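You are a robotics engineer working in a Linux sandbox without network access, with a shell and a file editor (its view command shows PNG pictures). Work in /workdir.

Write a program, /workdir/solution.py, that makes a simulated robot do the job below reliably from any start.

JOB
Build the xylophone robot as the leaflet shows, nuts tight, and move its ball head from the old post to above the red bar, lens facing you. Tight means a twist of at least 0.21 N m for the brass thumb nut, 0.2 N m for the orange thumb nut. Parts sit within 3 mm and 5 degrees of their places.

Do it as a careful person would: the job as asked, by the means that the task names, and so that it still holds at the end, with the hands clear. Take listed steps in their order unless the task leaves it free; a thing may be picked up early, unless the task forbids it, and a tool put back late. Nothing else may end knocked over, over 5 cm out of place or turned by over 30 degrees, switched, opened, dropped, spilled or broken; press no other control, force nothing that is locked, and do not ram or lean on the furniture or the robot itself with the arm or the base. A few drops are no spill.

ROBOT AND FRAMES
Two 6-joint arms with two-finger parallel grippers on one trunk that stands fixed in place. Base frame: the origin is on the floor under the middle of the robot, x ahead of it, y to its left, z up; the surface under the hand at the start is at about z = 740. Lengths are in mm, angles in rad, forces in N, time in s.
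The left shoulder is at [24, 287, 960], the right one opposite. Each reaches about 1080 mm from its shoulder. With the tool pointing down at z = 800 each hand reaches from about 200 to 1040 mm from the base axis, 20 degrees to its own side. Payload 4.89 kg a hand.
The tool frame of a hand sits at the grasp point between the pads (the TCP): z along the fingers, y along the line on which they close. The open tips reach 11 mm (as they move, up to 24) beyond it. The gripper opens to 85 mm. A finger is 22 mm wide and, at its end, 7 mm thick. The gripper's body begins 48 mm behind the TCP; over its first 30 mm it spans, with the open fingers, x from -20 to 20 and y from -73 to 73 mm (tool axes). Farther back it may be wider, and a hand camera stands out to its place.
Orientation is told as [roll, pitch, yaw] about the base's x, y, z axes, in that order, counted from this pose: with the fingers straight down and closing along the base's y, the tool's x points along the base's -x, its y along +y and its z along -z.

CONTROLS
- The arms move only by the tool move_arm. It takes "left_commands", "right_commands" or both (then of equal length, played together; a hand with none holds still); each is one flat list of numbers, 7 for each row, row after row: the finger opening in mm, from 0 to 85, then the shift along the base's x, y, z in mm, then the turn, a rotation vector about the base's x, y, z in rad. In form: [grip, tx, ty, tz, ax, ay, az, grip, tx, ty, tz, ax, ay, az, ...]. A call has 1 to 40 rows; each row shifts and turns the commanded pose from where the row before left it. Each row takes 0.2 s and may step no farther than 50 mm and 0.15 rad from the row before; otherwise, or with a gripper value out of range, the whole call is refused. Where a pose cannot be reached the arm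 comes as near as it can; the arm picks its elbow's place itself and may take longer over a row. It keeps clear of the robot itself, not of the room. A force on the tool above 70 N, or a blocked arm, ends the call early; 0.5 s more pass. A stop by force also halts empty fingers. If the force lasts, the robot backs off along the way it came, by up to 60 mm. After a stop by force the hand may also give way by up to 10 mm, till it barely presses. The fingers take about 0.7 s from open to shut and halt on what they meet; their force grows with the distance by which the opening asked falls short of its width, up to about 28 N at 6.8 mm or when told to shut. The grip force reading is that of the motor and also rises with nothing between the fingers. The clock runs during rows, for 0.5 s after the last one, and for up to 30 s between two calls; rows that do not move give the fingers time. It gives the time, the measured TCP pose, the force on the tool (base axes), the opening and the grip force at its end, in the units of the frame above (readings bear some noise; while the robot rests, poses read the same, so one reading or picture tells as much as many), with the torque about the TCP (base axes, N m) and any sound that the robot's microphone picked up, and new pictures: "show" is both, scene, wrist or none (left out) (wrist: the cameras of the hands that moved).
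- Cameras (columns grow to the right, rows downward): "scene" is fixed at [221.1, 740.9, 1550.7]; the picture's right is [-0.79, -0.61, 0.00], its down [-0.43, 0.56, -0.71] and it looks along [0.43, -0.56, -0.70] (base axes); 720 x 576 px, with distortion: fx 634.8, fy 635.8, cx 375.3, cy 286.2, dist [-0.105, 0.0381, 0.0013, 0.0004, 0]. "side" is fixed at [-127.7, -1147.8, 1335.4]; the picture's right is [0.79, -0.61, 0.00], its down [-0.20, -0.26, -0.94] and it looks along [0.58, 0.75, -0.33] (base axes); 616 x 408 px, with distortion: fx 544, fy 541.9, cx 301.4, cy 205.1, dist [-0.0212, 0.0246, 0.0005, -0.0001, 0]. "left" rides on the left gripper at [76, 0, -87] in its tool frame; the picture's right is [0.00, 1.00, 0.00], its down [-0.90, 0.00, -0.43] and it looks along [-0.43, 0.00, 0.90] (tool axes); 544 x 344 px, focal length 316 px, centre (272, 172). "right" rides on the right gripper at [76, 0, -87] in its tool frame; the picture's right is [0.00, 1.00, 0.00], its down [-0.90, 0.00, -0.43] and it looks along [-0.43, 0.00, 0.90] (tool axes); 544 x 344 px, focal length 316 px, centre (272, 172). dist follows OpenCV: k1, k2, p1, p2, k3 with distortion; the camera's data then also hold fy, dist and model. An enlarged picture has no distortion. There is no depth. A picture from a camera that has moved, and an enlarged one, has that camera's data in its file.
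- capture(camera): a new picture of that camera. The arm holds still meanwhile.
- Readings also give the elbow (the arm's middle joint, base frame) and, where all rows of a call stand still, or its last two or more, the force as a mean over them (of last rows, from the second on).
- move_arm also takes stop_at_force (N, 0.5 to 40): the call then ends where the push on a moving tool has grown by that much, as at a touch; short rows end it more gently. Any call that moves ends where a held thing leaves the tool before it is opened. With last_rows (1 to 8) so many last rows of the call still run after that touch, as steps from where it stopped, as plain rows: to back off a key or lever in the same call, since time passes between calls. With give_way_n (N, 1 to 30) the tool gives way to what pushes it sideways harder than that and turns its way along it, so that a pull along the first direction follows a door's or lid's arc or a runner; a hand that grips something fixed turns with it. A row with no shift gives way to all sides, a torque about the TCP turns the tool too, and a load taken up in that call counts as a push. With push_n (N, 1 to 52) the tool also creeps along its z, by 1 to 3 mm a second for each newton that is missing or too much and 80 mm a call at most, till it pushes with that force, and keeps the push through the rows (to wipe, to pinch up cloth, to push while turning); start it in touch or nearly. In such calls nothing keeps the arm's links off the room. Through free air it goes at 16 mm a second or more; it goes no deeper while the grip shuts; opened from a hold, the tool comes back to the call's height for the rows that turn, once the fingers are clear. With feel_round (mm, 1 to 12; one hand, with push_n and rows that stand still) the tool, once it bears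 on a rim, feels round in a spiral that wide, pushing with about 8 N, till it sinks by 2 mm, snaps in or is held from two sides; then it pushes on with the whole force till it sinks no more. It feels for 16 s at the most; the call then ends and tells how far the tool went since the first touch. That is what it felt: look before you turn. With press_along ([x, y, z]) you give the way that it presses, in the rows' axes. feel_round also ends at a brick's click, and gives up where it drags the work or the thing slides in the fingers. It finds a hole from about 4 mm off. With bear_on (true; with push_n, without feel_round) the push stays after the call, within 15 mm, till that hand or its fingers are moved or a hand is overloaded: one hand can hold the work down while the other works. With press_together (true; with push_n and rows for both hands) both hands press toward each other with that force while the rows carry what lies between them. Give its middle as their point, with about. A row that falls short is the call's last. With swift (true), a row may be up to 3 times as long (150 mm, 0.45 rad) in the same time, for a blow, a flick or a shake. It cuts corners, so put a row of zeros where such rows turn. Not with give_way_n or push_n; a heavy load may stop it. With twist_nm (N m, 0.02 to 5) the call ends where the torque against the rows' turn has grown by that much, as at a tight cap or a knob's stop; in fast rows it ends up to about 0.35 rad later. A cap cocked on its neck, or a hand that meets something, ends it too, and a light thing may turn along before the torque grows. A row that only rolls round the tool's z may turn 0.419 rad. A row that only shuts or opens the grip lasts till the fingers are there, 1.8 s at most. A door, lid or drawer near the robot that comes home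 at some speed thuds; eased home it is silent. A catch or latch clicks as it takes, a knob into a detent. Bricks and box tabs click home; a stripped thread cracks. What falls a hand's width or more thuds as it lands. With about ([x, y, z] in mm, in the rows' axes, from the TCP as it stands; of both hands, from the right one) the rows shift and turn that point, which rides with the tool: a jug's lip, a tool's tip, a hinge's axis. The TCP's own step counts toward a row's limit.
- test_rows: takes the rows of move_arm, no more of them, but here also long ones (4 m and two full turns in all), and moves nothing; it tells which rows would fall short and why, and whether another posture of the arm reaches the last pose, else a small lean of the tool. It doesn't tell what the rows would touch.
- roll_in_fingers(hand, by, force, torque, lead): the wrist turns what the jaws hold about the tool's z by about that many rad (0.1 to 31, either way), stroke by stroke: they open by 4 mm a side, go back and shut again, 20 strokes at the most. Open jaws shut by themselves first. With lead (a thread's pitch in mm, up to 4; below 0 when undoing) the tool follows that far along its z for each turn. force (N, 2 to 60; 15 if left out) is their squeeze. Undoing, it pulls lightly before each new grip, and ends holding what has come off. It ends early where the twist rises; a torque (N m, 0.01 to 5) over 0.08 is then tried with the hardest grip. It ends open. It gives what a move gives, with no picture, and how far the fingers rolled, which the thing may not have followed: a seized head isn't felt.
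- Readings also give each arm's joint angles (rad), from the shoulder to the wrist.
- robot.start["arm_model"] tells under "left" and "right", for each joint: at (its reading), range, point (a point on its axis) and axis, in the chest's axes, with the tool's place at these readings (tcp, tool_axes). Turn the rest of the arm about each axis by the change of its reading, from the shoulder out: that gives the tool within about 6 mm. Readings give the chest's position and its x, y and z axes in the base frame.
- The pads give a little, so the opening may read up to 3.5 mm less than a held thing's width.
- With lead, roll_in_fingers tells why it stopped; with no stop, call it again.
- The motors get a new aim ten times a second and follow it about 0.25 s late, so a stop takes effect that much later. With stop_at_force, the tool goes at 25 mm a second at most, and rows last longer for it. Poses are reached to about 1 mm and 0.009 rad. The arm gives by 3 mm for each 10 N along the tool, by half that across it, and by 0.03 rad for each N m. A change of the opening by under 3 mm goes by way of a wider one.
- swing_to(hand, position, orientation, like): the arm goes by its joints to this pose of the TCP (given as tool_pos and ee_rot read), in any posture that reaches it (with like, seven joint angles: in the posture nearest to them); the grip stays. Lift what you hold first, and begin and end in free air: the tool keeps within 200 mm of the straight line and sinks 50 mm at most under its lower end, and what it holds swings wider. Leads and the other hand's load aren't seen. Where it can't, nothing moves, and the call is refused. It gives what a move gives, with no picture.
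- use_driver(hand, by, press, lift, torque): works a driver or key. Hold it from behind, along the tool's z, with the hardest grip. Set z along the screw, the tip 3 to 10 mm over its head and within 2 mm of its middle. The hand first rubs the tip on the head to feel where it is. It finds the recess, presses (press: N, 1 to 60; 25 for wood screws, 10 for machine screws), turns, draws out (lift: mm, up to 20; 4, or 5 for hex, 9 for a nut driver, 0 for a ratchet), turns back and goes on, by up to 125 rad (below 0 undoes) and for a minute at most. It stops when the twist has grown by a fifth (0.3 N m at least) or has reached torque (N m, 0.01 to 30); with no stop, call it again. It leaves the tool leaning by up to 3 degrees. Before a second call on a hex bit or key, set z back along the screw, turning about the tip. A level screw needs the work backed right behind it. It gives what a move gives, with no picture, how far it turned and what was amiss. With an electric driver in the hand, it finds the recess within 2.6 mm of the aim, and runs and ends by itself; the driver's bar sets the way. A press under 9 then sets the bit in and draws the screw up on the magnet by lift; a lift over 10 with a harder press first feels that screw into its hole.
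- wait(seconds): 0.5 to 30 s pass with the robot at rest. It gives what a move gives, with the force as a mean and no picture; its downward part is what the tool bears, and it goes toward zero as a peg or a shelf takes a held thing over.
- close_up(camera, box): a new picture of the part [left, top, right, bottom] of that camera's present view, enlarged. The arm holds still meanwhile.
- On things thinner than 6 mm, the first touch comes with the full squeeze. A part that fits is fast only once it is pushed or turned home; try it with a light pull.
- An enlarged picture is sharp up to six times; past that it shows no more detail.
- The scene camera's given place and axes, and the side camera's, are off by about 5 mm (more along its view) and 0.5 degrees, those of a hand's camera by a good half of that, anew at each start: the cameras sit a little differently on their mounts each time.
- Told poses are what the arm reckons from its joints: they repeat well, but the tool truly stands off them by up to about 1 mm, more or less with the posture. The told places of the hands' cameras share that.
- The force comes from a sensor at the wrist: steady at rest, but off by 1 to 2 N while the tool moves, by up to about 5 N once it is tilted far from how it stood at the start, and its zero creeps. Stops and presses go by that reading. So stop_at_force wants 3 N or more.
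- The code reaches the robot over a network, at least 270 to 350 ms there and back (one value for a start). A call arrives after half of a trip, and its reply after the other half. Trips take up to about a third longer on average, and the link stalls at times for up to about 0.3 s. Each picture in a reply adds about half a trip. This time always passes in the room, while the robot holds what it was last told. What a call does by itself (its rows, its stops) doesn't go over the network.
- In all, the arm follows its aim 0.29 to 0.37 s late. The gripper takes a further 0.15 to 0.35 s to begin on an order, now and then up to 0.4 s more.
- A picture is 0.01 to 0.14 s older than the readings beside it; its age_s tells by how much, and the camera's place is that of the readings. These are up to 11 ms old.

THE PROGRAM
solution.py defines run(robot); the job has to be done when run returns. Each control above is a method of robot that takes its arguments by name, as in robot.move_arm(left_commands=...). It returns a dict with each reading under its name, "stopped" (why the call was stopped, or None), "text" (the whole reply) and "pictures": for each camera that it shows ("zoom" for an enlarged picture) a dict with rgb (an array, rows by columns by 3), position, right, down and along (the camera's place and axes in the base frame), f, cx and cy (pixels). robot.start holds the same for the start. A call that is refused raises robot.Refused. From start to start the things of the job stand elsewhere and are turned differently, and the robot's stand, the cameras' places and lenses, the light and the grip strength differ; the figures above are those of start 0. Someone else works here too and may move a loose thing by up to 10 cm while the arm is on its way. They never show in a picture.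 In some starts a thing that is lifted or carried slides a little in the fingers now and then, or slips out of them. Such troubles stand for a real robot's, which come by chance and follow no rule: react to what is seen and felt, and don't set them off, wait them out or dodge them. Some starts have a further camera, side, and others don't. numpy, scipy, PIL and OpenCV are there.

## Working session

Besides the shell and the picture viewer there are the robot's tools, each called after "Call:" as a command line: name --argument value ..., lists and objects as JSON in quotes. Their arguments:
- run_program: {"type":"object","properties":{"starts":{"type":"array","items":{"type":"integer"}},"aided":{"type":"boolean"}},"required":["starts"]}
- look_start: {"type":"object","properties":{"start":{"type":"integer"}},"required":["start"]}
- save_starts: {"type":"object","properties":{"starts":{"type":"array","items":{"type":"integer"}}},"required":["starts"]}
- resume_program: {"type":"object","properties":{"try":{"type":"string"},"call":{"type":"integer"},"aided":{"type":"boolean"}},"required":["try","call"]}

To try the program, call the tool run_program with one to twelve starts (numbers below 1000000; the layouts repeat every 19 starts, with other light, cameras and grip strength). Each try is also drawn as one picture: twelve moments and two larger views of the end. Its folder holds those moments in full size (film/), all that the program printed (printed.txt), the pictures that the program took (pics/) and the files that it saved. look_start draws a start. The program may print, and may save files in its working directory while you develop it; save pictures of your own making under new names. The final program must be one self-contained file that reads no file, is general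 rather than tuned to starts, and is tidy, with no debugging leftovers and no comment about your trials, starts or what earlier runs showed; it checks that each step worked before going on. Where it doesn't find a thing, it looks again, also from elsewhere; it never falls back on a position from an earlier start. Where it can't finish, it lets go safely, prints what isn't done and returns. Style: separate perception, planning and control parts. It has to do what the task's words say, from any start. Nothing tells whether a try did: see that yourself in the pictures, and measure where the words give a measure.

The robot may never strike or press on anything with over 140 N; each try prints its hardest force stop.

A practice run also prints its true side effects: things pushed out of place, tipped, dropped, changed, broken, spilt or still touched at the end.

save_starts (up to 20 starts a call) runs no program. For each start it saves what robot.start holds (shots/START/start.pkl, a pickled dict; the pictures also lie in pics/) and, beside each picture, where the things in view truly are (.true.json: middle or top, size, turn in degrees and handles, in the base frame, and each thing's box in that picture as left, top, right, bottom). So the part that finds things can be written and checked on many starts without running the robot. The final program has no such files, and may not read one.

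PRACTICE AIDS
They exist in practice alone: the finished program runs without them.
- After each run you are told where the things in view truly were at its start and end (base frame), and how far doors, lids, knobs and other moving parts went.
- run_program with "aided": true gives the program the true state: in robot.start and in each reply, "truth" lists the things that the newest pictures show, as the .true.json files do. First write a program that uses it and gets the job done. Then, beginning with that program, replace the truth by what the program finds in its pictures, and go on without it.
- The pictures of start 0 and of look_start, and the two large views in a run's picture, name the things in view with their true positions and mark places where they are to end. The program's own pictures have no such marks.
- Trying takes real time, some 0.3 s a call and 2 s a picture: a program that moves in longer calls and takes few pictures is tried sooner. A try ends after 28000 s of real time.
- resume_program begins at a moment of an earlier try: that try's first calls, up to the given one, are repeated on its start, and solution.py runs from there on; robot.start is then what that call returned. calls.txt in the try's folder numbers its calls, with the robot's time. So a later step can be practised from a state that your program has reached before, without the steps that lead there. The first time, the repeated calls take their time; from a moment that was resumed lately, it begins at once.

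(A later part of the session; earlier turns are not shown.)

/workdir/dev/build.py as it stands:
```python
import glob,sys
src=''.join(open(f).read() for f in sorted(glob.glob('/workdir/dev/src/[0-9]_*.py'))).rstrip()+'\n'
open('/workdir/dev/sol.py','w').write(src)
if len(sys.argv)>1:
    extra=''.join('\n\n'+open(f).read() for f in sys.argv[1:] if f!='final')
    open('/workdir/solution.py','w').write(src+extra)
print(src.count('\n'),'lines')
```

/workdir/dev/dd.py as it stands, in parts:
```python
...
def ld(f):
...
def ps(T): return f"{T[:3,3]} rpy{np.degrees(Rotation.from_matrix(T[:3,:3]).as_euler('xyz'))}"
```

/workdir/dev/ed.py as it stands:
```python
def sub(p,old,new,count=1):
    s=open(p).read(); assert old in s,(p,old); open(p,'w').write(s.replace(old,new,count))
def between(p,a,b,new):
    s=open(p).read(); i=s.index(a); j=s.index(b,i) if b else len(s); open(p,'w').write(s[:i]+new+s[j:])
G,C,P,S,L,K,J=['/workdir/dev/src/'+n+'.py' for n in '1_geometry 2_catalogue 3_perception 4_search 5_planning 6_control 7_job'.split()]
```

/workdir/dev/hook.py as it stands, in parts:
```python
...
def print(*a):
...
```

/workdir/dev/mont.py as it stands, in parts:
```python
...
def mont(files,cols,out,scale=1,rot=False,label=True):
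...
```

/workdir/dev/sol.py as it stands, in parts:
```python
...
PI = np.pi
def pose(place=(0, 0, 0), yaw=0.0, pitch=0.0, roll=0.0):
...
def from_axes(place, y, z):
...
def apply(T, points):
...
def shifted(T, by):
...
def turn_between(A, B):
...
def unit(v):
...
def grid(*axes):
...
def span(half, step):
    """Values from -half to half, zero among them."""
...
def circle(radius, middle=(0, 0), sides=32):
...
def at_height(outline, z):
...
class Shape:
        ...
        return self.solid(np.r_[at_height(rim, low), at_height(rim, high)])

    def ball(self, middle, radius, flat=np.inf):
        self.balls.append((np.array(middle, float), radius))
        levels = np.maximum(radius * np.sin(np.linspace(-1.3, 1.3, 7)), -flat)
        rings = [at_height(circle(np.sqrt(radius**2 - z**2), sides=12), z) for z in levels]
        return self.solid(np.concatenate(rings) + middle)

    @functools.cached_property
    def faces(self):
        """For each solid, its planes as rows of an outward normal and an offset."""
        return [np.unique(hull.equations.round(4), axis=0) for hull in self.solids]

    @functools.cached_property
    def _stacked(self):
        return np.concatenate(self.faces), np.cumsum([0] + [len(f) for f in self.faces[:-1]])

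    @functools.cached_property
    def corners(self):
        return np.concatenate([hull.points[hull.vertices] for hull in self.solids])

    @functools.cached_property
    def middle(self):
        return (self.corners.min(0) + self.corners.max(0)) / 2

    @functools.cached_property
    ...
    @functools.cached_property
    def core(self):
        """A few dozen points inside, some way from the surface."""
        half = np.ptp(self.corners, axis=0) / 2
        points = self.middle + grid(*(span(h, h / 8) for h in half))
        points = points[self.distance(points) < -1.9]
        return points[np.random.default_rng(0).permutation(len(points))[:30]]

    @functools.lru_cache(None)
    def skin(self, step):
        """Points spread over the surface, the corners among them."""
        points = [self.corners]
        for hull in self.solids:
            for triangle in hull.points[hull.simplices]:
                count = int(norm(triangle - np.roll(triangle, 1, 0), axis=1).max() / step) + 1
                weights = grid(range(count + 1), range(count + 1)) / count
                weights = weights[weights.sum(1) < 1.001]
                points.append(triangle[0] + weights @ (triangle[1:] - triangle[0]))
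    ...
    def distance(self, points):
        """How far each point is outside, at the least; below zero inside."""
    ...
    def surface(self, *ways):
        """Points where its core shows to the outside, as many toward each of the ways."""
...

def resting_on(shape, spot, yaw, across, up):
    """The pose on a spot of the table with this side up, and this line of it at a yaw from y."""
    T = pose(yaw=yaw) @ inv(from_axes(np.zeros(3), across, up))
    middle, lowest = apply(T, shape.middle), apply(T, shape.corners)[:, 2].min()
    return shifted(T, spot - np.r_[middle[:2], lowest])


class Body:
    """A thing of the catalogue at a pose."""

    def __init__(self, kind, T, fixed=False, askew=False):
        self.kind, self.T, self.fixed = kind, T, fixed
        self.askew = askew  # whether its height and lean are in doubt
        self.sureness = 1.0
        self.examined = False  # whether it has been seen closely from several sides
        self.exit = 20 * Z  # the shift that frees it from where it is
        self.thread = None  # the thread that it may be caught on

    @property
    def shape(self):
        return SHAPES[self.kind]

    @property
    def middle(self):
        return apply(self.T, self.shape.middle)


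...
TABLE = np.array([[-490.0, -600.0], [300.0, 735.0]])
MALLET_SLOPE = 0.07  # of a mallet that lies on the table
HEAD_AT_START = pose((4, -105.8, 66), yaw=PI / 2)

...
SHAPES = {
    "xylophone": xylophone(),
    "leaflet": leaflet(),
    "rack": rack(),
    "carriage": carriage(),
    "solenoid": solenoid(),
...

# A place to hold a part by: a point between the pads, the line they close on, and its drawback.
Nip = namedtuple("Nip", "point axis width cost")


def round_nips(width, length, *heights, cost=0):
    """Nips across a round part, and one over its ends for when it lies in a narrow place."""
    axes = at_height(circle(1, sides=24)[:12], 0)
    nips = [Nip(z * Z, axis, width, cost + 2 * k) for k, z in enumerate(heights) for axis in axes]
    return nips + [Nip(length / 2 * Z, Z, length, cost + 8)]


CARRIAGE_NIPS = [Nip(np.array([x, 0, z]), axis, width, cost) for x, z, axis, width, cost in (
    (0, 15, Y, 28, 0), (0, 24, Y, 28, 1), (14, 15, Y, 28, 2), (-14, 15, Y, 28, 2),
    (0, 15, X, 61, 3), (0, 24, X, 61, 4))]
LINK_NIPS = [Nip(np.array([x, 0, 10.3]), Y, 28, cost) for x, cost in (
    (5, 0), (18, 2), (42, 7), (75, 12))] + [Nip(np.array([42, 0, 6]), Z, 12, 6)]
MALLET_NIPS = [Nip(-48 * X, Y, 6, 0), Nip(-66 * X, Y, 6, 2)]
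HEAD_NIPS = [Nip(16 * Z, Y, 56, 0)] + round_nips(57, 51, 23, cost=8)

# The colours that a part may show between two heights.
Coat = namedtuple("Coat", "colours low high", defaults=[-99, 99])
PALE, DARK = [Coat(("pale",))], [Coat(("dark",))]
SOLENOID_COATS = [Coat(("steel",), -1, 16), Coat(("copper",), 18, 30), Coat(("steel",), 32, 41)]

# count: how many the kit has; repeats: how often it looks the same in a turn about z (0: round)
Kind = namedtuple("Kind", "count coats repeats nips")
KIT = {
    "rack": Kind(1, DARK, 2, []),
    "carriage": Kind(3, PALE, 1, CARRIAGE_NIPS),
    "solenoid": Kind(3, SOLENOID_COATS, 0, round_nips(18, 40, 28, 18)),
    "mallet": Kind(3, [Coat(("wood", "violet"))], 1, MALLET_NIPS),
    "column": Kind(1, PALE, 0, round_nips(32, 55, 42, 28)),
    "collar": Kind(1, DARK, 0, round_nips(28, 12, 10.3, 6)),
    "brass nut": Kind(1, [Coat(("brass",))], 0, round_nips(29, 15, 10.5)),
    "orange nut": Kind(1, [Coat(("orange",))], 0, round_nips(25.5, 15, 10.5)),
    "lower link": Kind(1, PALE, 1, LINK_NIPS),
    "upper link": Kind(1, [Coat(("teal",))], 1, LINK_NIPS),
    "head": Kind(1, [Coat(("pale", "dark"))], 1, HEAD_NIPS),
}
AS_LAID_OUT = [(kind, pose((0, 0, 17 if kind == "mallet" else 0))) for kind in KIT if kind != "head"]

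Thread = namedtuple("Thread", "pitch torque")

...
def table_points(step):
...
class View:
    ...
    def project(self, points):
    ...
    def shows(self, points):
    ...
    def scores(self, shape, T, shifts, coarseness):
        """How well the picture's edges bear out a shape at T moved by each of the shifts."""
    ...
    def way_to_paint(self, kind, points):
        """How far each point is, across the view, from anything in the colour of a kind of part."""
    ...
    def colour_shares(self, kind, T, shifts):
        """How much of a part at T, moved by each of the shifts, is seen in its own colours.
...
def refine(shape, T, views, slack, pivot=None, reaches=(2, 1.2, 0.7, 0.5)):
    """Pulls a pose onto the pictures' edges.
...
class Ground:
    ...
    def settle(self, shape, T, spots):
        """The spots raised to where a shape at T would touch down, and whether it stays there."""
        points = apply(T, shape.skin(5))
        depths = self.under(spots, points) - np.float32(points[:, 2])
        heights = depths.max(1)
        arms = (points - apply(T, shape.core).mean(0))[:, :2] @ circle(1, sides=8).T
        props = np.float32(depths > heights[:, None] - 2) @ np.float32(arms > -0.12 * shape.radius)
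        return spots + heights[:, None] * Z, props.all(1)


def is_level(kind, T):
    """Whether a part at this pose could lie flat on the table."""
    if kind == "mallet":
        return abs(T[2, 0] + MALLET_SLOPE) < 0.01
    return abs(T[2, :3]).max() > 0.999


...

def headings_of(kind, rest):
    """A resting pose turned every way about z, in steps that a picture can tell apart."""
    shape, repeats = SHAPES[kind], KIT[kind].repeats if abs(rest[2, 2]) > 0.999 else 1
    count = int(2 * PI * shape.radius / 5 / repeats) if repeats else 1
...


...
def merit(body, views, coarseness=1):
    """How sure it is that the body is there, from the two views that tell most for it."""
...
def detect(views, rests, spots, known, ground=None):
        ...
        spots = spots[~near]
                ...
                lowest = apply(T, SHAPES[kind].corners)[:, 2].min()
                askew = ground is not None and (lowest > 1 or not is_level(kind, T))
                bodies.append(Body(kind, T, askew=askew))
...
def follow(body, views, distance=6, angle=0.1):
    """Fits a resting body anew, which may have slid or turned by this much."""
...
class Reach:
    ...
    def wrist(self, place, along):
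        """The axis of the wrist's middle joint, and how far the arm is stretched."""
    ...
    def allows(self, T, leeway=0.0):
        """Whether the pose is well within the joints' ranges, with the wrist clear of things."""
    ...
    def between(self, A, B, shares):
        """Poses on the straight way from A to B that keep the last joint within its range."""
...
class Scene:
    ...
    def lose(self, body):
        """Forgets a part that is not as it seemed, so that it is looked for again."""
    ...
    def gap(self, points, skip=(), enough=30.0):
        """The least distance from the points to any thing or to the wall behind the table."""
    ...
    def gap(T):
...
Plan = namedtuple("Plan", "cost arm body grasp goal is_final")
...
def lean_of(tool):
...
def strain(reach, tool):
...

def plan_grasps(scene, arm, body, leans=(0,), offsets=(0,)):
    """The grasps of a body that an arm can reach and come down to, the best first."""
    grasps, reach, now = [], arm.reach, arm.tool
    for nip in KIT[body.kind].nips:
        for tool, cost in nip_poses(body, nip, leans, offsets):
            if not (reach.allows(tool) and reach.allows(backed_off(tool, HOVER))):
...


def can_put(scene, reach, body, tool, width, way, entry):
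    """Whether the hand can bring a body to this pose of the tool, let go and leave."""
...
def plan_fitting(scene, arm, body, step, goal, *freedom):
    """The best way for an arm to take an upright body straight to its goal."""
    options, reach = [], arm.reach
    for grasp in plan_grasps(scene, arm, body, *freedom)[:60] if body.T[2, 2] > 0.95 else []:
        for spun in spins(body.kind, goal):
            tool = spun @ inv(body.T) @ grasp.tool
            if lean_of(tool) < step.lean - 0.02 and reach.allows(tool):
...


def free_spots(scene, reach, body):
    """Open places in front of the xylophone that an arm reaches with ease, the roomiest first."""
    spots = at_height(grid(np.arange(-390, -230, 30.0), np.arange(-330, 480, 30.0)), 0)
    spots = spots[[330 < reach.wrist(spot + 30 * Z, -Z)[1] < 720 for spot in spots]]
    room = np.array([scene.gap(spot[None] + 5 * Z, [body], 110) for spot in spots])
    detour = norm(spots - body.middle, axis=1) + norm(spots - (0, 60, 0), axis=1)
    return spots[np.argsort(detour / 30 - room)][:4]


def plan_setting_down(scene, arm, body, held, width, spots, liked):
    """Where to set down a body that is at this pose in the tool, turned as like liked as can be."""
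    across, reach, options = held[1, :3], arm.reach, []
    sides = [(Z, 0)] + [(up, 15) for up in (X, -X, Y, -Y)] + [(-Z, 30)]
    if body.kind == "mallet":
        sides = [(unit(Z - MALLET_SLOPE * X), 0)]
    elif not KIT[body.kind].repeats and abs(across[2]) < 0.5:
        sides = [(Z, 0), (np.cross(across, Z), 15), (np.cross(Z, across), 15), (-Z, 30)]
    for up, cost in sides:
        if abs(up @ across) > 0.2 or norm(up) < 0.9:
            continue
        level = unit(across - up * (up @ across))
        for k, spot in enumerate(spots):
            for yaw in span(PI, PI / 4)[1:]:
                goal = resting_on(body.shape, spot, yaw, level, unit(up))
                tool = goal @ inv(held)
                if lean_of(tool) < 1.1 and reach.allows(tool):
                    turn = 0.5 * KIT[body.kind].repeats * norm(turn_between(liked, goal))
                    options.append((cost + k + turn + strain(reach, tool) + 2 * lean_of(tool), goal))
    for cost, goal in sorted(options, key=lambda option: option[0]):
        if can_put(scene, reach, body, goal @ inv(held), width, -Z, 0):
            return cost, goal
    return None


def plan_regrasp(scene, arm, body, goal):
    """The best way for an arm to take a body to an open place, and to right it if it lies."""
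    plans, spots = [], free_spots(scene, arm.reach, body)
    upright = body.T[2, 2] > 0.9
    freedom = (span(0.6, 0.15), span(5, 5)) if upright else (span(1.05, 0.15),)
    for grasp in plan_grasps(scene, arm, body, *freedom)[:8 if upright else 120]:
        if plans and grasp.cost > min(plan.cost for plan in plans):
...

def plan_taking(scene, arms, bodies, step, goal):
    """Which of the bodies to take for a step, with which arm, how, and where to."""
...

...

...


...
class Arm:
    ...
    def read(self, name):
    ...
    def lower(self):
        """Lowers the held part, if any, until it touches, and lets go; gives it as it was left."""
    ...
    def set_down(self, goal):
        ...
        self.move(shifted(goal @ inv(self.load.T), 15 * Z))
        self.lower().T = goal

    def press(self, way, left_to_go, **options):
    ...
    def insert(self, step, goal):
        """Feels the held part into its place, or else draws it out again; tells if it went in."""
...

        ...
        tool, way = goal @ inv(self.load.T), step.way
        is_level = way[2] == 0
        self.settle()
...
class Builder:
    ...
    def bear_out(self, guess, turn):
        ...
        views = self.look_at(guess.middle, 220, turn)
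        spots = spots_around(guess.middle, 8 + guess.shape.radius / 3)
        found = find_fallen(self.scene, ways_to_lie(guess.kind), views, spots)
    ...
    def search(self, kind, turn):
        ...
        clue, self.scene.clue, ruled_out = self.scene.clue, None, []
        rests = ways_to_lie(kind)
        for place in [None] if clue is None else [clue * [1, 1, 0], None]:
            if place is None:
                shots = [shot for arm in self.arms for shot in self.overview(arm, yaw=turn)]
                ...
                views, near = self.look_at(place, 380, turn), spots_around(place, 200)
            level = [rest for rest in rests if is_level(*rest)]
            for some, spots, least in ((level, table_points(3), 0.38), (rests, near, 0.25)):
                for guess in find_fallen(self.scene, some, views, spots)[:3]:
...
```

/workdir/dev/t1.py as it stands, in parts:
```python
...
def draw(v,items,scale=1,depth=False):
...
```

View /tmp/v.png

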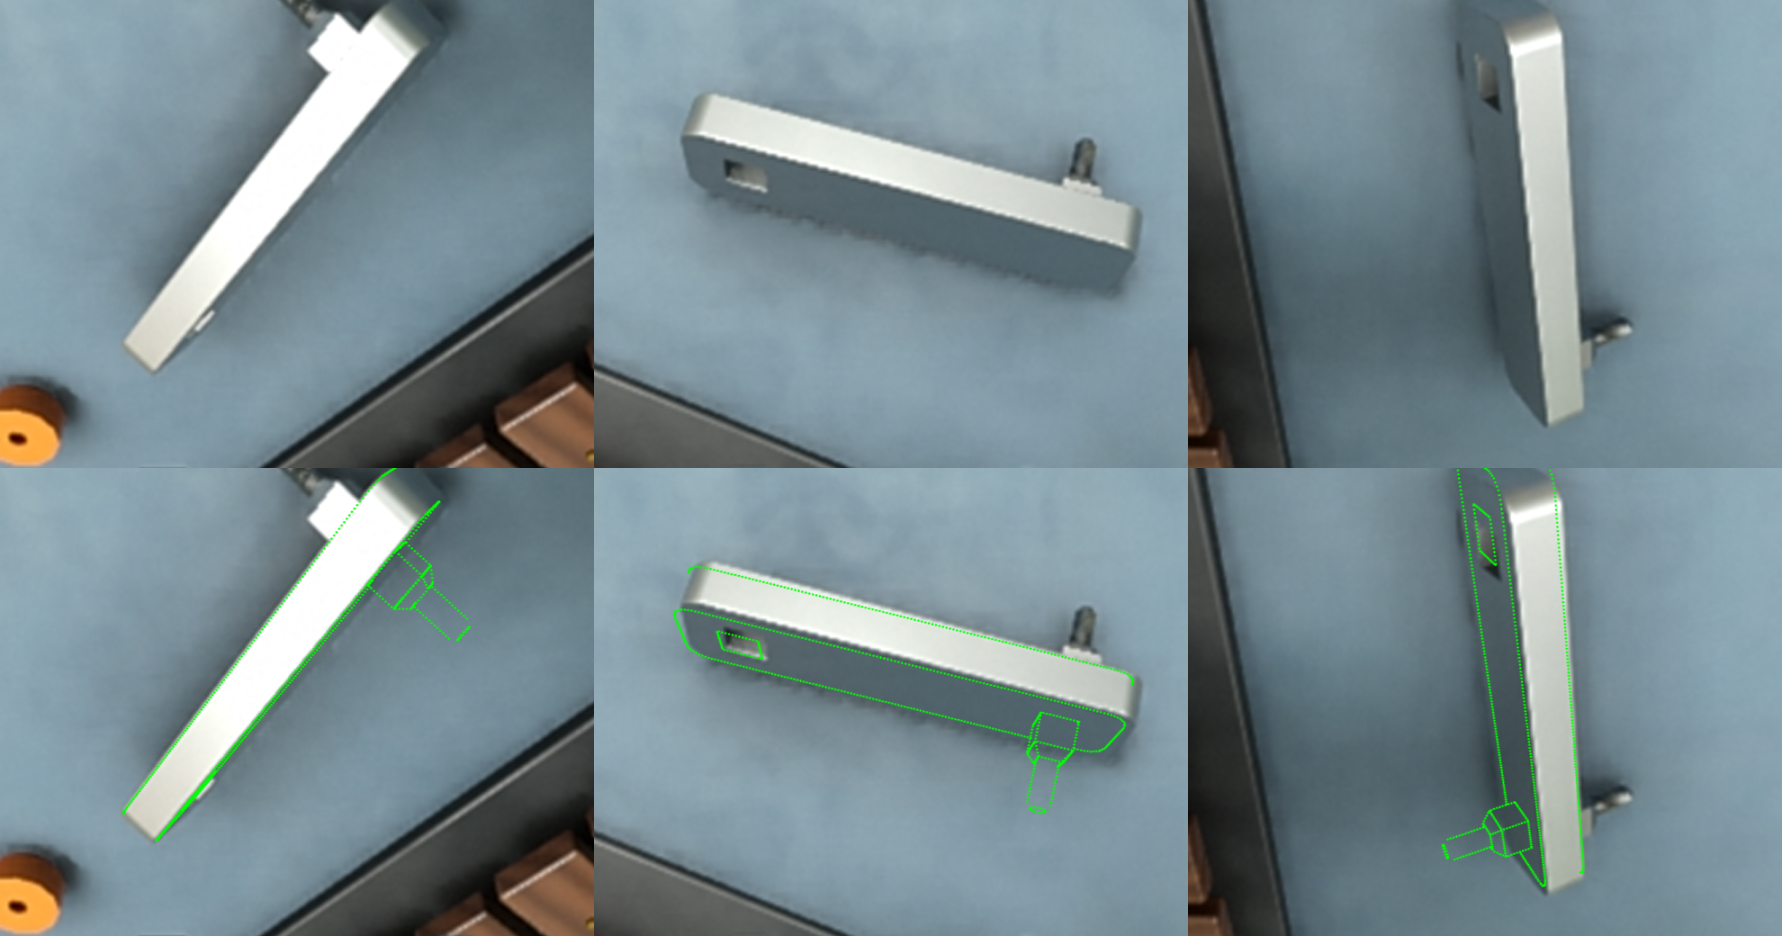

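```bash
cd /workdir; cat > /tmp/a.py <<'E'
import sys; sys.path.insert(0,'/workdir/dev')
from dd import *
d=ld('runs/021_start2/d_0474_spot.pkl'); e=ld('runs/021_start2/d_0442_spot.pkl'); sh=SHAPES['lower link']; ims=[]
T=pose((-256,45,13.8),np.radians(99.11),0,np.radians(-90))
b=Body('lower link',T); f=follow(b,d['views'],20,0.15); b.T=f.T
print(ps(f.T),b.middle,round(f.support,2),merit(b,d['views']),merit(b,e['views']))
for v in d['views']+e['views']: print('   ',v.scores(sh,b.T,np.zeros((1,3)),1),v.scores(sh,b.T,np.zeros((1,3)),3),v.colour_shares('lower link',b.T,np.zeros((1,3))), v.shows(b.middle[None]), v.way_to_paint('lower link',b.middle[None]))
print(d['spots'].mean(0), sh.distance(sh.middle[None]))
E
OMP_NUM_THREADS=1 python3 /tmp/a.py
```

```text
[-254.6    41.99   13.8 ] rpy[-90.     0.    99.23] [-278.68   81.06   13.8 ] 0.32 0.5187885761260986 0.5007471126819462
    [0.42] [0.49] [0.87] [ True] [8.88]
    [0.53] [0.7] [0.86] [ True] [4.57]
    [0.51] [0.56] [0.89] [ True] [5.27]
    [0.66] [0.72] [0.53] [False] [0.]
    [0.37] [0.37] [0.55] [ True] [2.08]
    [0.3] [0.3] [0.52] [ True] [2.45]
[-251.5    86.85    0.  ] [5.5]
```

```bash
cd /workdir; cat >> /tmp/a.py <<'E'
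def crop(v,items):
    im=draw(v,items,3); c=(v.project(apply(T,sh.middle))*3).astype(int).clip([330,260],[544*3-330,344*3-260]); return im[c[1]-260:c[1]+260,c[0]-330:c[0]+330]
g=refine(sh,b.T,d['views'],(10,10,10,.3,.3,.3),None,(8,6,4,3,2,1.2,.7)); print(ps(g.T),g.support)
ims=[crop(v,[(sh,b.T)]) for v in d['views']]+[crop(v,[(sh,g.T)]) for v in d['views']]
mont(ims,3,'/tmp/v.png',0.9)
E
OMP_NUM_THREADS=1 python3 /tmp/a.py
```

```text
[-254.6    41.99   13.8 ] rpy[-90.     0.    99.23] [-278.68   81.06   13.8 ] 0.32 0.5187885761260986 0.5007471126819462
    [0.42] [0.49] [0.87] [ True] [8.88]
    [0.53] [0.7] [0.86] [ True] [4.57]
    [0.51] [0.56] [0.89] [ True] [5.27]
    [0.66] [0.72] [0.53] [False] [0.]
    [0.37] [0.37] [0.55] [ True] [2.08]
    [0.3] [0.3] [0.52] [ True] [2.45]
[-251.5    86.85    0.  ] [5.5]
[-255.88   42.59   12.81] rpy[-86.82   1.47  98.04] 0.4073226544622426
```

View /tmp/v.png

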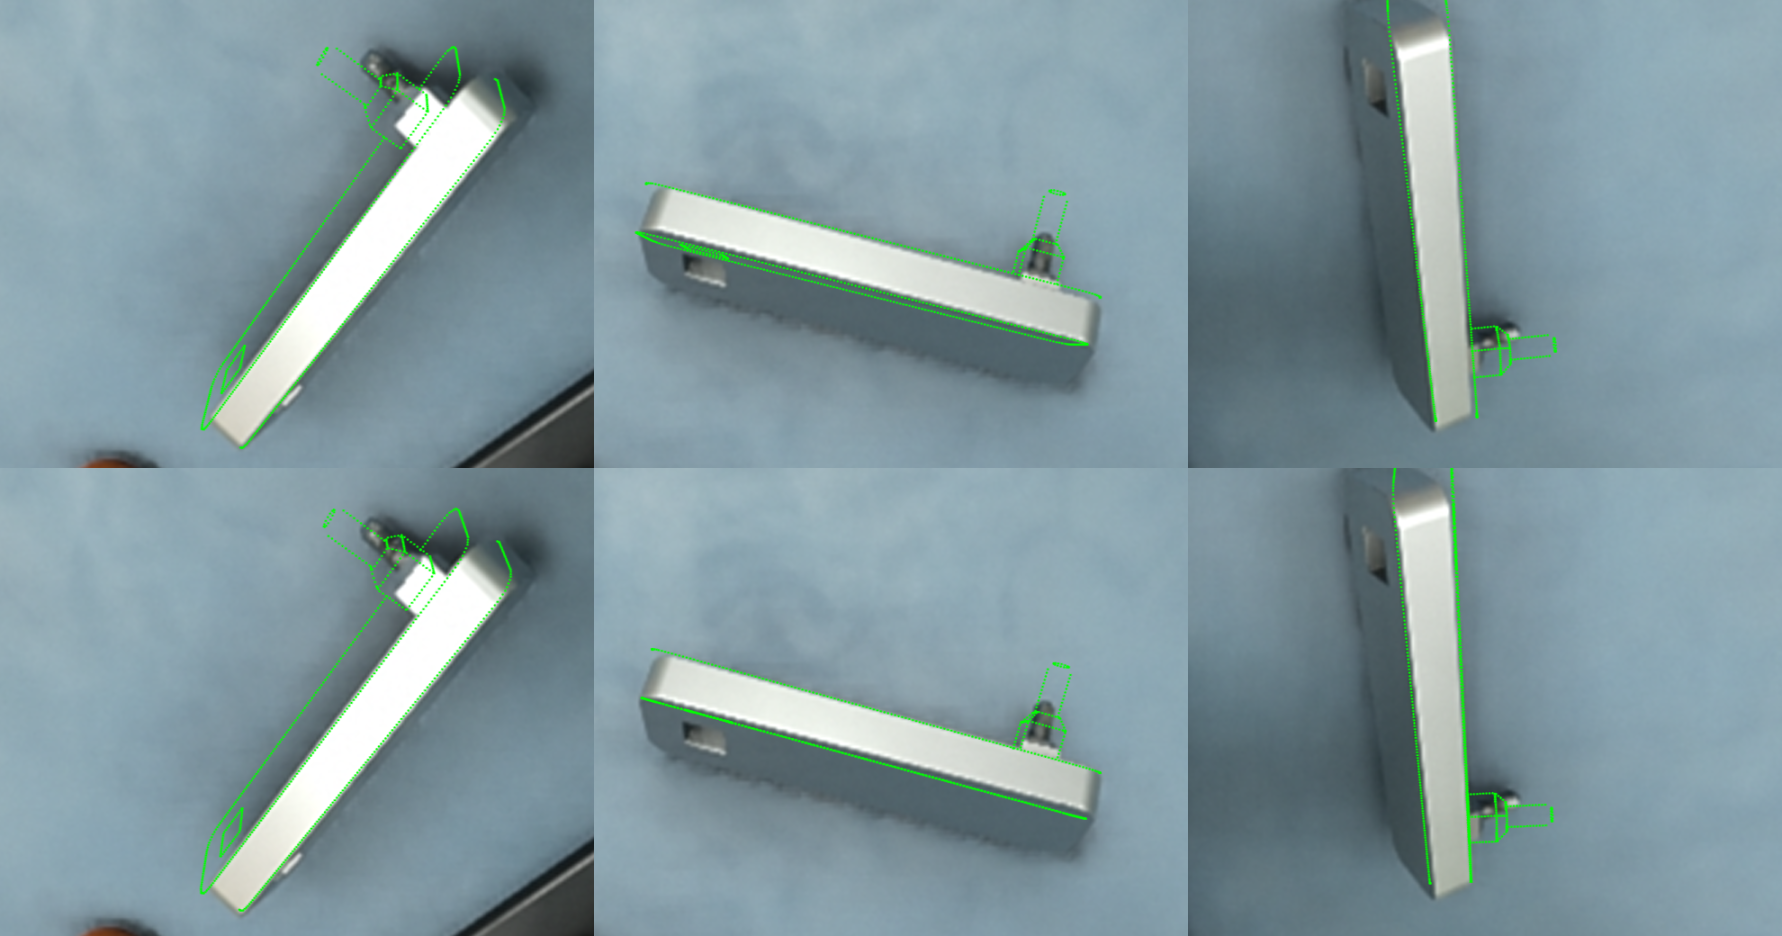

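```bash
cd /workdir; cp -r dev/src dev/src_v3; cat > /tmp/e.py <<'E'
import sys; sys.path.insert(0,'/workdir/dev')
from ed import *
sub(G,'''    @functools.lru_cache(None)
    def skin(self, step):''','''    @functools.cached_property
    def footings(self):
        """The directions that are up when it rests on a level surface."""
        planes, weight = ConvexHull(self.corners).equations, self.core.mean(0)
        feet = weight - (planes @ np.r_[weight, 1])[:, None] * planes[:, :3]
        stable = (feet @ planes[:, :3].T + planes[:, 3]).max(1) < 0.01
        return -unit(np.unique(planes[stable, :3].round(2), axis=0))

    @functools.lru_cache(None)
    def skin(self, step):''')
E
python3 /tmp/e.py; python3 dev/build.py; cat > /tmp/a.py <<'E'
import sys; sys.path.insert(0,'/workdir/dev')
from dd import *
for k,s in SHAPES.items():
    if k in KIT: print(k,s.core.mean(0),len(s.footings),s.footings.round(2).tolist()[:20])
E
python3 /tmp/a.py
```

```text
1965 lines
rack [ 9.92 -9.89  7.71] 6 [[1.0, -0.0, 0.0], [0.0, 1.0, -0.0], [-0.0, -0.0, 1.0], [0.0, 0.0, -1.0], [0.0, -1.0, -0.0], [-1.0, -0.0, -0.0]]
carriage [-8.35  0.12 18.86] 6 [[1.0, -0.0, 0.0], [-0.0, 1.0, -0.0], [-0.0, -0.0, 1.0], [-0.0, -0.0, -1.0], [0.0, -1.0, -0.0], [-1.0, -0.0, -0.0]]
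solenoid [-0.22  0.04 19.07] 18 [[0.98, 0.2, 0.0], [0.98, -0.2, -0.0], [0.83, 0.56, 0.0], [0.83, -0.56, -0.0], [0.56, 0.83, -0.0], [0.56, -0.83, 0.0], [0.2, 0.98, -0.0], [0.2, -0.98, 0.0], [-0.0, -0.0, 1.0], [-0.0, -0.0, -1.0], [-0.2, 0.98, 0.0], [-0.2, -0.98, -0.0], [-0.56, 0.83, -0.0], [-0.56, -0.83, -0.0], [-0.83, 0.56, -0.0], [-0.83, -0.56, 0.0], [-0.98, 0.2, -0.0], [-0.98, -0.2, 0.0]]
mallet [-110.8     0.5     0.35] 27 [[0.94, 0.25, 0.21], [0.94, 0.25, -0.21], [0.94, -0.25, 0.21], [0.94, -0.25, -0.21], [0.78, 0.21, 0.59], [0.78, 0.21, -0.59], [0.78, -0.21, 0.59], [0.78, -0.21, -0.59], [0.69, 0.69, 0.21], [0.69, 0.69, -0.21], [-0.07, 0.97, 0.21], [-0.07, 0.97, -0.21], [-0.07, 0.79, 0.6], [-0.07, 0.79, -0.6], [-0.07, 0.47, 0.88], [-0.07, 0.47, -0.88], [-0.07, 0.27, 0.96], [-0.07, -0.02, 1.0], [-0.07, -0.02, -1.0], [-0.07, -0.07, 1.0]]
column [ 1.72  0.07 35.52] 18 [[0.98, 0.2, 0.0], [0.98, -0.2, -0.0], [0.83, 0.56, 0.0], [0.83, -0.56, -0.0], [0.56, 0.83, -0.0], [0.56, -0.83, 0.0], [0.2, 0.98, 0.0], [0.2, -0.98, -0.0], [-0.0, -0.0, 1.0], [0.0, -0.0, -1.0], [-0.2, 0.98, 0.0], [-0.2, -0.98, 0.0], [-0.56, 0.83, -0.0], [-0.56, -0.83, 0.0], [-0.83, 0.56, -0.0], [-0.83, -0.56, -0.0], [-0.98, 0.2, -0.0], [-0.98, -0.2, 0.0]]
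collar [-0.17  0.63  5.92] 18 [[0.98, 0.2, 0.0], [0.98, -0.2, -0.0], [0.83, 0.56, 0.0], [0.83, -0.56, -0.0], [0.56, 0.83, -0.0], [0.56, -0.83, 0.0], [0.2, 0.98, 0.0], [0.2, -0.98, -0.0], [-0.0, -0.0, 1.0], [0.0, -0.0, -1.0], [-0.2, 0.98, 0.0], [-0.2, -0.98, 0.0], [-0.56, 0.83, -0.0], [-0.56, -0.83, 0.0], [-0.83, 0.56, -0.0], [-0.83, -0.56, -0.0], [-0.98, 0.2, -0.0], [-0.98, -0.2, 0.0]]
brass nut [0.97 0.55 8.97] 18 [[0.98, 0.2, 0.0], [0.98, -0.2, -0.0], [0.83, 0.56, 0.0], [0.83, -0.56, -0.0], [0.56, 0.83, -0.0], [0.56, -0.83, 0.0], [0.2, 0.98, 0.0], [0.2, -0.98, -0.0], [-0.0, -0.0, 1.0], [0.0, -0.0, -1.0], [-0.2, 0.98, 0.0], [-0.2, -0.98, 0.0], [-0.56, 0.83, -0.0], [-0.56, -0.83, 0.0], [-0.83, 0.56, -0.0], [-0.83, -0.56, -0.0], [-0.98, 0.2, -0.0], [-0.98, -0.2, 0.0]]
orange nut [-0.68  0.32  8.88] 25 [[0.98, 0.2, 0.0], [0.98, -0.2, -0.0], [0.83, 0.56, 0.0], [0.83, -0.56, -0.0], [0.63, 0.13, 0.76], [0.63, -0.13, 0.76], [0.56, 0.83, -0.0], [0.56, -0.83, 0.0], [0.54, 0.36, 0.76], [0.54, -0.36, 0.76], [0.36, -0.54, 0.76], [0.2, 0.98, 0.0], [0.2, -0.98, -0.0], [0.13, -0.63, 0.76], [-0.0, -0.0, 1.0], [0.0, -0.0, -1.0], [-0.13, -0.63, 0.76], [-0.2, 0.98, 0.0], [-0.2, -0.98, 0.0], [-0.56, 0.83, -0.0]]
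lower link [39.27  1.84  5.4 ] 8 [[1.0, 0.0, 0.0], [0.23, 0.0, -0.97], [0.19, -0.29, -0.94], [-0.0, 1.0, 0.0], [0.0, 0.9, -0.43], [-0.0, -0.0, 1.0], [0.0, -1.0, 0.0], [-1.0, -0.0, -0.0]]
upper link [36.35  1.21  5.7 ] 8 [[1.0, 0.0, 0.0], [0.25, -0.0, -0.97], [0.22, -0.22, -0.95], [-0.0, 1.0, 0.0], [-0.0, -0.0, 1.0], [0.0, -1.0, 0.0], [-0.91, 0.0, -0.41], [-1.0, 0.0, -0.0]]
head [ 1.37  4.9  28.53] 37 [[0.94, 0.25, 0.21], [0.94, 0.25, -0.21], [0.94, -0.25, 0.21], [0.94, -0.25, -0.21], [0.78, 0.21, 0.59], [0.78, 0.21, -0.59], [0.78, -0.21, 0.59], [0.78, -0.21, -0.59], [0.69, 0.69, 0.21], [0.69, 0.69, -0.21], [0.69, -0.69, -0.21], [0.57, 0.57, 0.59], [0.57, -0.57, -0.59], [0.44, 0.44, 0.78], [0.25, 0.94, 0.21], [0.25, -0.94, -0.21], [0.21, 0.78, 0.59], [0.21, -0.78, -0.59], [0.16, 0.6, 0.78], [0.12, -0.46, -0.88]]
```

```bash
cd /workdir; cp dev/src_v3/* dev/src/; cat > /tmp/e.py <<'E'
import sys; sys.path.insert(0,'/workdir/dev')
from ed import *
sub(G,'''    @functools.cached_property
    def core(self):''','''    @functools.cached_property
    def centre_of_mass(self):
        middles = [hull.points[hull.vertices].mean(0) for hull in self.solids]
        return np.average(middles, 0, [hull.volume for hull in self.solids])

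    @functools.cached_property
    def core(self):''')
sub(S,"apply(T, shape.core).mean(0))[:, :2]","apply(T, shape.centre_of_mass))[:, :2]")
between(G,"def resting_on(","class Body:",'''def resting_on(shape, spot, yaw, up):
    """The pose on a spot of the table in which this direction of a shape is up."""
    level = unit(np.cross(up, X if abs(up[0]) < 0.8 else Z))
    T = pose(yaw=yaw) @ inv(from_axes(np.zeros(3), level, up))
    middle, lowest = apply(T, shape.middle), apply(T, shape.corners)[:, 2].min()
    return shifted(T, spot - np.r_[middle[:2], lowest])


''')
sub(C,"MALLET_SLOPE = 0.07  # of a mallet that lies on the table\n","")
between(C,"# A place to hold a part by","# The colours that a part may",'''# A place to hold a part by: a point between the pads, the line they close on, and its drawback.
# A nip that is not firm serves only to move the part to an open place.
Nip = namedtuple("Nip", "point axis width cost firm", defaults=[True])


def round_nips(width, length, *heights, cost=0):
    """Nips across a round part, and one over its ends for when it lies in a narrow place."""
    axes = at_height(circle(1, sides=24)[:12], 0)
    nips = [Nip(z * Z, axis, width, cost + 2 * k) for k, z in enumerate(heights) for axis in axes]
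    return nips + [Nip(length / 2 * Z, Z, length, cost + 8, False)]


CARRIAGE_NIPS = [Nip(np.array([x, 0, z]), axis, width, cost) for x, z, axis, width, cost in (
    (0, 15, Y, 28, 0), (0, 24, Y, 28, 1), (14, 15, Y, 28, 2), (-14, 15, Y, 28, 2),
    (0, 15, X, 61, 3), (0, 24, X, 61, 4))]
LINK_NIPS = [Nip(np.array([x, 0, 10.3]), Y, 28, cost)
             for x, cost in ((5, 0), (18, 2), (42, 7), (75, 12))]
LINK_NIPS += [Nip(np.array([42, 0, 3]), Y, 28, 7, False)]
LINK_NIPS += [Nip(np.array([x, y, 6]), Z, 12, 6, False) for x in (42, 15) for y in (-10, 10)]
MALLET_NIPS = [Nip(-48 * X, Y, 6, 0), Nip(-66 * X, Y, 6, 2)]
MALLET_NIPS += [Nip(-x * X, Y, 6, 6, False) for x in (88, 77, 34, 20)]
MALLET_NIPS += [Nip(-114.3 * X, axis, 22, 8, False) for axis in (Y, unit(Y + X), unit(Y - X))]
HEAD_NIPS = [Nip(16 * Z, Y, 56, 0)] + round_nips(57, 51, 23, cost=8)

# The directions of a part that may be up when it lies on the table, the proper one first.
ROUND_RESTS, BOX_RESTS = [Z, X, -Z], [Z, X, -X, Y, -Y, -Z]
MALLET_RESTS = [unit(Z - 0.07 * X)]
LINK_RESTS = BOX_RESTS[:5] + [unit(Y - 0.43 * Z), unit(-Y - 0.43 * Z), unit(0.25 * X - Z)]

''')
between(C,"# count: how many","Thread = ",'''# count: how many the kit has; repeats: how often it looks the same in a turn about z (0: round)
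Kind = namedtuple("Kind", "count coats repeats rests nips")
KIT = {
    "rack": Kind(1, DARK, 2, [Z], []),
    "carriage": Kind(3, PALE, 1, BOX_RESTS, CARRIAGE_NIPS),
    "solenoid": Kind(3, SOLENOID_COATS, 0, ROUND_RESTS, round_nips(18, 40, 28, 18)),
    "mallet": Kind(3, [Coat(("wood", "violet"))], 1, MALLET_RESTS, MALLET_NIPS),
    "column": Kind(1, PALE, 0, [Z, X], round_nips(32, 55, 42, 28)),
    "collar": Kind(1, DARK, 0, [Z, X], round_nips(28, 12, 10.3, 6)),
    "brass nut": Kind(1, [Coat(("brass",))], 0, ROUND_RESTS, round_nips(29, 15, 10.5)),
    "orange nut": Kind(1, [Coat(("orange",))], 0, ROUND_RESTS, round_nips(25.5, 15, 10.5)),
    "lower link": Kind(1, PALE, 1, LINK_RESTS, LINK_NIPS),
    "upper link": Kind(1, [Coat(("teal",))], 1, LINK_RESTS, LINK_NIPS),
    "head": Kind(1, [Coat(("pale", "dark"))], 1, [Z], HEAD_NIPS),
}
AS_LAID_OUT = [(kind, pose(17 * Z * (kind == "mallet"))) for kind in KIT if kind != "head"]

''')
between(S,"def is_level(","def headings_of(",'''def lies_flat(kind, T):
    """Whether a part at this pose could lie on the bare table."""
    up = T[2, :3] if KIT[kind].repeats else (np.hypot(*T[2, :2]), 0, T[2, 2])
    return np.dot(KIT[kind].rests, up).max() > 0.999


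def ways_to_lie(kind):
    """A part's poses with each side up that may come to the top when it falls."""
    def tilts(axis, last=2 * PI):
        width = np.ptp(shape.corners - np.outer(shape.corners @ axis, axis), axis=0).max()
        angles = np.arange(0, last + 0.01, PI / 2 / np.ceil(width / 7))
        return [np.cos(a) * Z + np.sin(a) * np.cross(axis, Z) for a in angles]

    shape, rests = SHAPES[kind], KIT[kind].rests
    if kind == "mallet":
        ups = [unit(Z - slope * X) for slope in span(0.63, 0.07)]
    elif kind == "head":
        ups = [up for axis in at_height(circle(1, sides=20), 0) for up in tilts(axis, PI)]
    elif KIT[kind].repeats:
        ups = tilts(X) + tilts(Y)
    else:
        ups = tilts(Y, np.arccos(rests[-1][2]))
    ups = rests + ups
    ups = [up for k, up in enumerate(ups) if all(up @ other < 0.999 for other in ups[:k])]
    return [(kind, resting_on(shape, np.zeros(3), 0, up)) for up in ups]


''')
sub(S,"not is_level(kind, T)","not lies_flat(kind, T)")
sub(J,'''            level = [rest for rest in rests if is_level(*rest)]
            for some, spots, least in ((level, table_points(3), 0.38), (rests, near, 0.25)):''','''            for some, spots, least in ((likely, table_points(3), 0.38), (rests, near, 0.25)):''')
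sub(J,'''        rests = ways_to_lie(kind)
''','''        rests = ways_to_lie(kind)
        likely = [rest for rest in rests if lies_flat(*rest)]
''')
sub(J,"8 + guess.shape.radius / 3","10 + guess.shape.radius / 2")
sub(L,'''def plan_grasps(scene, arm, body, leans=(0,), offsets=(0,)):''','''def plan_grasps(scene, arm, body, nips, leans=(0,), offsets=(0,)):''')
sub(L,"    for nip in KIT[body.kind].nips:\n","    for nip in nips:\n")
sub(L,'''    options, reach = [], arm.reach
    for grasp in plan_grasps(scene, arm, body, *freedom)[:60] if body.T[2, 2] > 0.95 else []:
''','''    options, reach = [], arm.reach
    nips = [nip for nip in KIT[body.kind].nips if nip.firm and body.T[2, 2] > 0.95]
    for grasp in plan_grasps(scene, arm, body, nips, *freedom)[:60]:
''')
between(L,"def free_spots(","def plan_taking(",'''def free_spots(scene, reach, body):
    """Open places on the table that an arm reaches with ease, the nearest roomy ones first."""
    spots = at_height(grid(np.arange(-380, 100, 30.0), np.arange(-420, 560, 30.0)), 0)
    spots = spots[[330 < reach.wrist(spot + 30 * Z, -Z)[1] < 720 for spot in spots]]
    ample = body.shape.radius + 65
    room = np.array([scene.gap(spot[None] + 5 * Z, [body], ample) for spot in spots])
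    return spots[np.argsort(norm(spots - body.middle, axis=1) / 10 - room)][:4]


def plan_setting_down(scene, arm, body, held, width, spots, liked):
    """Where to set down a body that is at this pose in the tool, as upright and as liked as can be.

    A link may be left leaning so far that it tips over onto its underside.
    """
    across, reach, options = held[1, :3], arm.reach, []
    ups = KIT[body.kind].rests
    if not KIT[body.kind].repeats and abs(across[2]) < 0.5:
        ups = [Z, unit(np.cross(across, Z)), unit(np.cross(Z, across)), -Z]
    elif body.kind.endswith("link"):
        ups = ups + [unit(0.8 * Z + side) for side in (Y, -Y)] + [unit(Z + X), unit(Z - X)]
    for up, (k, spot), yaw in itertools.product(ups, enumerate(spots), span(PI, PI / 4)[1:]):
        goal = resting_on(body.shape, spot, yaw, up)
        tool = goal @ inv(held)
        if lean_of(tool) < 1.1 and reach.allows(tool):
            turn = 0.5 * KIT[body.kind].repeats * norm(turn_between(liked, goal))
            cost = 15 * np.sqrt(2 - 2 * up[2]) + k + turn + strain(reach, tool) + 2 * lean_of(tool)
            options.append((cost, goal))
    for cost, goal in sorted(options, key=lambda option: option[0]):
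        if can_put(scene, reach, body, goal @ inv(held), width, -Z, 0):
            return cost, goal
    return None


def plan_regrasp(scene, arm, body, goal):
    """The best way for an arm to take a body to an open place, and to right it if it lies."""
    plans, spots = [], free_spots(scene, arm.reach, body)
    upright = body.T[2, 2] > 0.9
    freedom = (span(0.6, 0.15), span(5, 5)) if upright else (span(1.05, 0.15),)
    grasps = plan_grasps(scene, arm, body, KIT[body.kind].nips, *freedom)
    for grasp in grasps[:8 if upright else 120]:
        if plans and grasp.cost > min(plan.cost for plan in plans):
            break
        held = inv(grasp.tool) @ body.T
        found = plan_setting_down(scene, arm, body, held, grasp.width, spots, goal)
        if found:
            no_gain = 40 * (found[1][2, 2] < min(0.9, body.T[2, 2] + 0.5))
            cost = 4 + grasp.cost + found[0] + no_gain
            plans.append(Plan(cost, arm, body, grasp, found[1], False))
    return min(plans, key=lambda plan: plan.cost, default=None)


''')
sub(K,'''        self.lower().T = goal
''','''        body = self.lower()
        body.T = goal
        if not lies_flat(body.kind, goal):
            self.scene.lose(body)
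''')
sub(K,"is_level = way[2] == 0","sideways = way[2] == 0")
s=open(K).read().replace("is_level","sideways"); open(K,'w').write(s)
E
python3 /tmp/e.py; python3 dev/build.py; grep -n "is_level\|MALLET_SLOPE\|resting_on" dev/src/* dev/*.py | grep -v sol.py; OMP_NUM_THREADS=1 python3 dev/t8.py runs/021_start1/d_0324_plan.pkl runs/021_start12/d_0357_plan.pkl runs/021_start2/d_0{474,486,524}_plan.pkl
```

```text
1973 lines
dev/src/1_geometry.py:256:def resting_on(shape, spot, yaw, up):
dev/src/4_search.py:61:    return [(kind, resting_on(shape, np.zeros(3), 0, up)) for up in ups]
dev/src/5_planning.py:273:        goal = resting_on(body.shape, spot, yaw, up)
021_start1/d_0324_plan.pkl mallet 3 [('[-28.99 270.3    2.92] rpy[ 0.    4.   -4.54]', False)] -> left final False cost 25.4 w 22 lean 0.05 at [-115.01    0.71   20.2 ] goal [133.   420.     2.92] rpy[0. 4. 0.] 9s
021_start12/d_0357_plan.pkl mallet 3 [('[-178.83  433.26   46.93] rpy[  0.   -19.01   6.2 ]', True)] -> None 10s
021_start2/d_0474_plan.pkl lower link [('[-262.61   44.42   11.36] rpy[70.59 -0.27 98.49]', True)] -> left final False cost 72.9 w 12 lean 0.37 at [13.72 28.87  6.  ] goal [-306.33  132.43   10.78] rpy[ 51.34   0.   -90.  ] 20s
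021_start2/d_0486_plan.pkl lower link [('[-257.57   72.5    13.8 ] rpy[ 90.   0. 180.]', False)] -> left final False cost 28.6 w 12 lean 0.00 at [15.  27.5  6. ] goal [-277.57   76.33   10.78] rpy[ 51.34   0.   180.  ] 24s
021_start2/d_0524_plan.pkl lower link [('[-258.13   85.42   13.8 ] rpy[ -90.      0.   -179.57]', False)] -> left final False cost 28.9 w 12 lean 0.00 at [ 15.  -27.5   6. ] goal [-280.34   69.66   10.78] rpy[-51.34   0.   135.  ] 23s
```

```bash
cd /workdir; cat > /tmp/e.py <<'E'
import sys; sys.path.insert(0,'/workdir/dev')
from ed import *
sub(L,'''    for up, (k, spot), yaw in itertools.product(ups, enumerate(spots), span(PI, PI / 4)[1:]):
        goal = resting_on(body.shape, spot, yaw, up)
        tool = goal @ inv(held)
        if lean_of(tool) < 1.1 and reach.allows(tool):
''','''    ups = [up for up in ups if up @ held[2, :3] < -np.cos(1.1)]
    for up, (k, spot), yaw in itertools.product(ups, enumerate(spots), span(PI, PI / 4)[1:]):
        goal = resting_on(body.shape, spot, yaw, up)
        tool = goal @ inv(held)
        if reach.allows(tool):
''')
sub(L,'''    grasps = plan_grasps(scene, arm, body, KIT[body.kind].nips, *freedom)
    for grasp in grasps[:8 if upright else 120]:
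        if plans and grasp.cost > min(plan.cost for plan in plans):
''','''    for grasp in plan_grasps(scene, arm, body, KIT[body.kind].nips, *freedom)[:200]:
        if plans and grasp.cost + 8 + 12 * upright > min(plan.cost for plan in plans):
''')
E
python3 /tmp/e.py; python3 dev/build.py; OMP_NUM_THREADS=1 python3 dev/t8.py runs/021_start1/d_0324_plan.pkl runs/021_start12/d_0357_plan.pkl runs/021_start2/d_0{474,486,524}_plan.pkl
```

```text
1973 lines
021_start1/d_0324_plan.pkl mallet 3 [('[-28.99 270.3    2.92] rpy[ 0.    4.   -4.54]', False)] -> left final False cost 25.4 w 22 lean 0.05 at [-115.01    0.71   20.2 ] goal [133.   420.     2.92] rpy[0. 4. 0.] 7s
021_start12/d_0357_plan.pkl mallet 3 [('[-178.83  433.26   46.93] rpy[  0.   -19.01   6.2 ]', True)] -> right final False cost 14.3 w 6 lean 0.30 at [-49.09   0.    21.11] goal [-317.    390.      2.92] rpy[0. 4. 0.] 5s
021_start2/d_0474_plan.pkl lower link [('[-262.61   44.42   11.36] rpy[70.59 -0.27 98.49]', True)] -> left final False cost 72.9 w 12 lean 0.37 at [13.72 28.87  6.  ] goal [-306.33  132.43   10.78] rpy[ 51.34   0.   -90.  ] 12s
021_start2/d_0486_plan.pkl lower link [('[-257.57   72.5    13.8 ] rpy[ 90.   0. 180.]', False)] -> left final False cost 28.6 w 12 lean 0.00 at [15.  27.5  6. ] goal [-277.57   76.33   10.78] rpy[ 51.34   0.   180.  ] 13s
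021_start2/d_0524_plan.pkl lower link [('[-258.13   85.42   13.8 ] rpy[ -90.      0.   -179.57]', False)] -> left final False cost 28.9 w 12 lean 0.00 at [ 15.  -27.5   6. ] goal [-280.34   69.66   10.78] rpy[-51.34   0.   135.  ] 15s
```

```bash
cd /workdir; export OMP_NUM_THREADS=1; (python3 dev/t3.py 4 14 0 1 2 > /tmp/t3a.txt 2>&1 &) ; python3 dev/t3.py 6 3 5 7 8; sleep 20; cat /tmp/t3a.txt; cat dev/data.py | head -40
```

```text
6 21s carriage 3:l c3 w28 lean0.4 REGRASP
3 15s 
5 26s 
7 26s 
8 16s 
4 24s brass nut:r c5 w29 lean0.3 REGRASP
14 55s carriage 3:l c9 w61 lean0.1 | brass nut:r c4 w29 lean0.3 REGRASP
0 15s 
1 21s lower link:r c8 w28 lean0.3
import sys,pickle,glob,time; sys.path.insert(0,'/workdir/dev')
from t1 import *
from truth import things
KN={'neck column':'column','lower neck link':'lower link','upper neck link':'upper link','head collar':'collar','ball head':'head','striker carriage':'carriage','striker solenoid':'solenoid','striker mallet':'mallet','brass thumb nut':'brass nut','orange thumb nut':'orange nut'}
def true_bodies(s):
    T=things(s%19); h=[t for t in T if t['name']=='ball head'][0]; p=np.array(h['centre'][:2])+[-3.9,105.6]; B=[]
    for t in T:
        k=KN[t['name']]; c=np.r_[t['centre'][:2]-p,0]; y=np.radians(t['yaw'])
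        if k=='head': continue
        B.append(Body(k,pose(c,y+PI/2) if k=='carriage' else pose(c,y)@pose((-LINK/2,0,0)) if 'link' in k else pose(c,y+PI/2)@pose((62.65,0,17)) if k=='mallet' else pose(c)))
    M=[b for b in B if b.kind=='mallet']; B.append(Body('rack',M[1].T@pose((-53.5,0,-17))))
    return B
def views(d,fixed,tags=('survey',)):
    data,cal,_=pickle.load(open(d+'/data.pkl','rb')); V=[]
    for x in data:
        if x['tag'] not in tags: continue
        F,M=cal[x['side']=='right']; told=inv(F)@told_pose(x['pic']); tool=told@inv(CAMERA_MOUNT)
        V.append(View(x['pic'],told@M,tool,[(fingers(x['w']),tool)]+[(b.shape,b.T) for b in fixed]))
    return V
DIRS=[(int(d.split('start')[1]),d) for d in sorted(f[:-9] for f in glob.glob('/workdir/runs/*/data.pkl'))]
```

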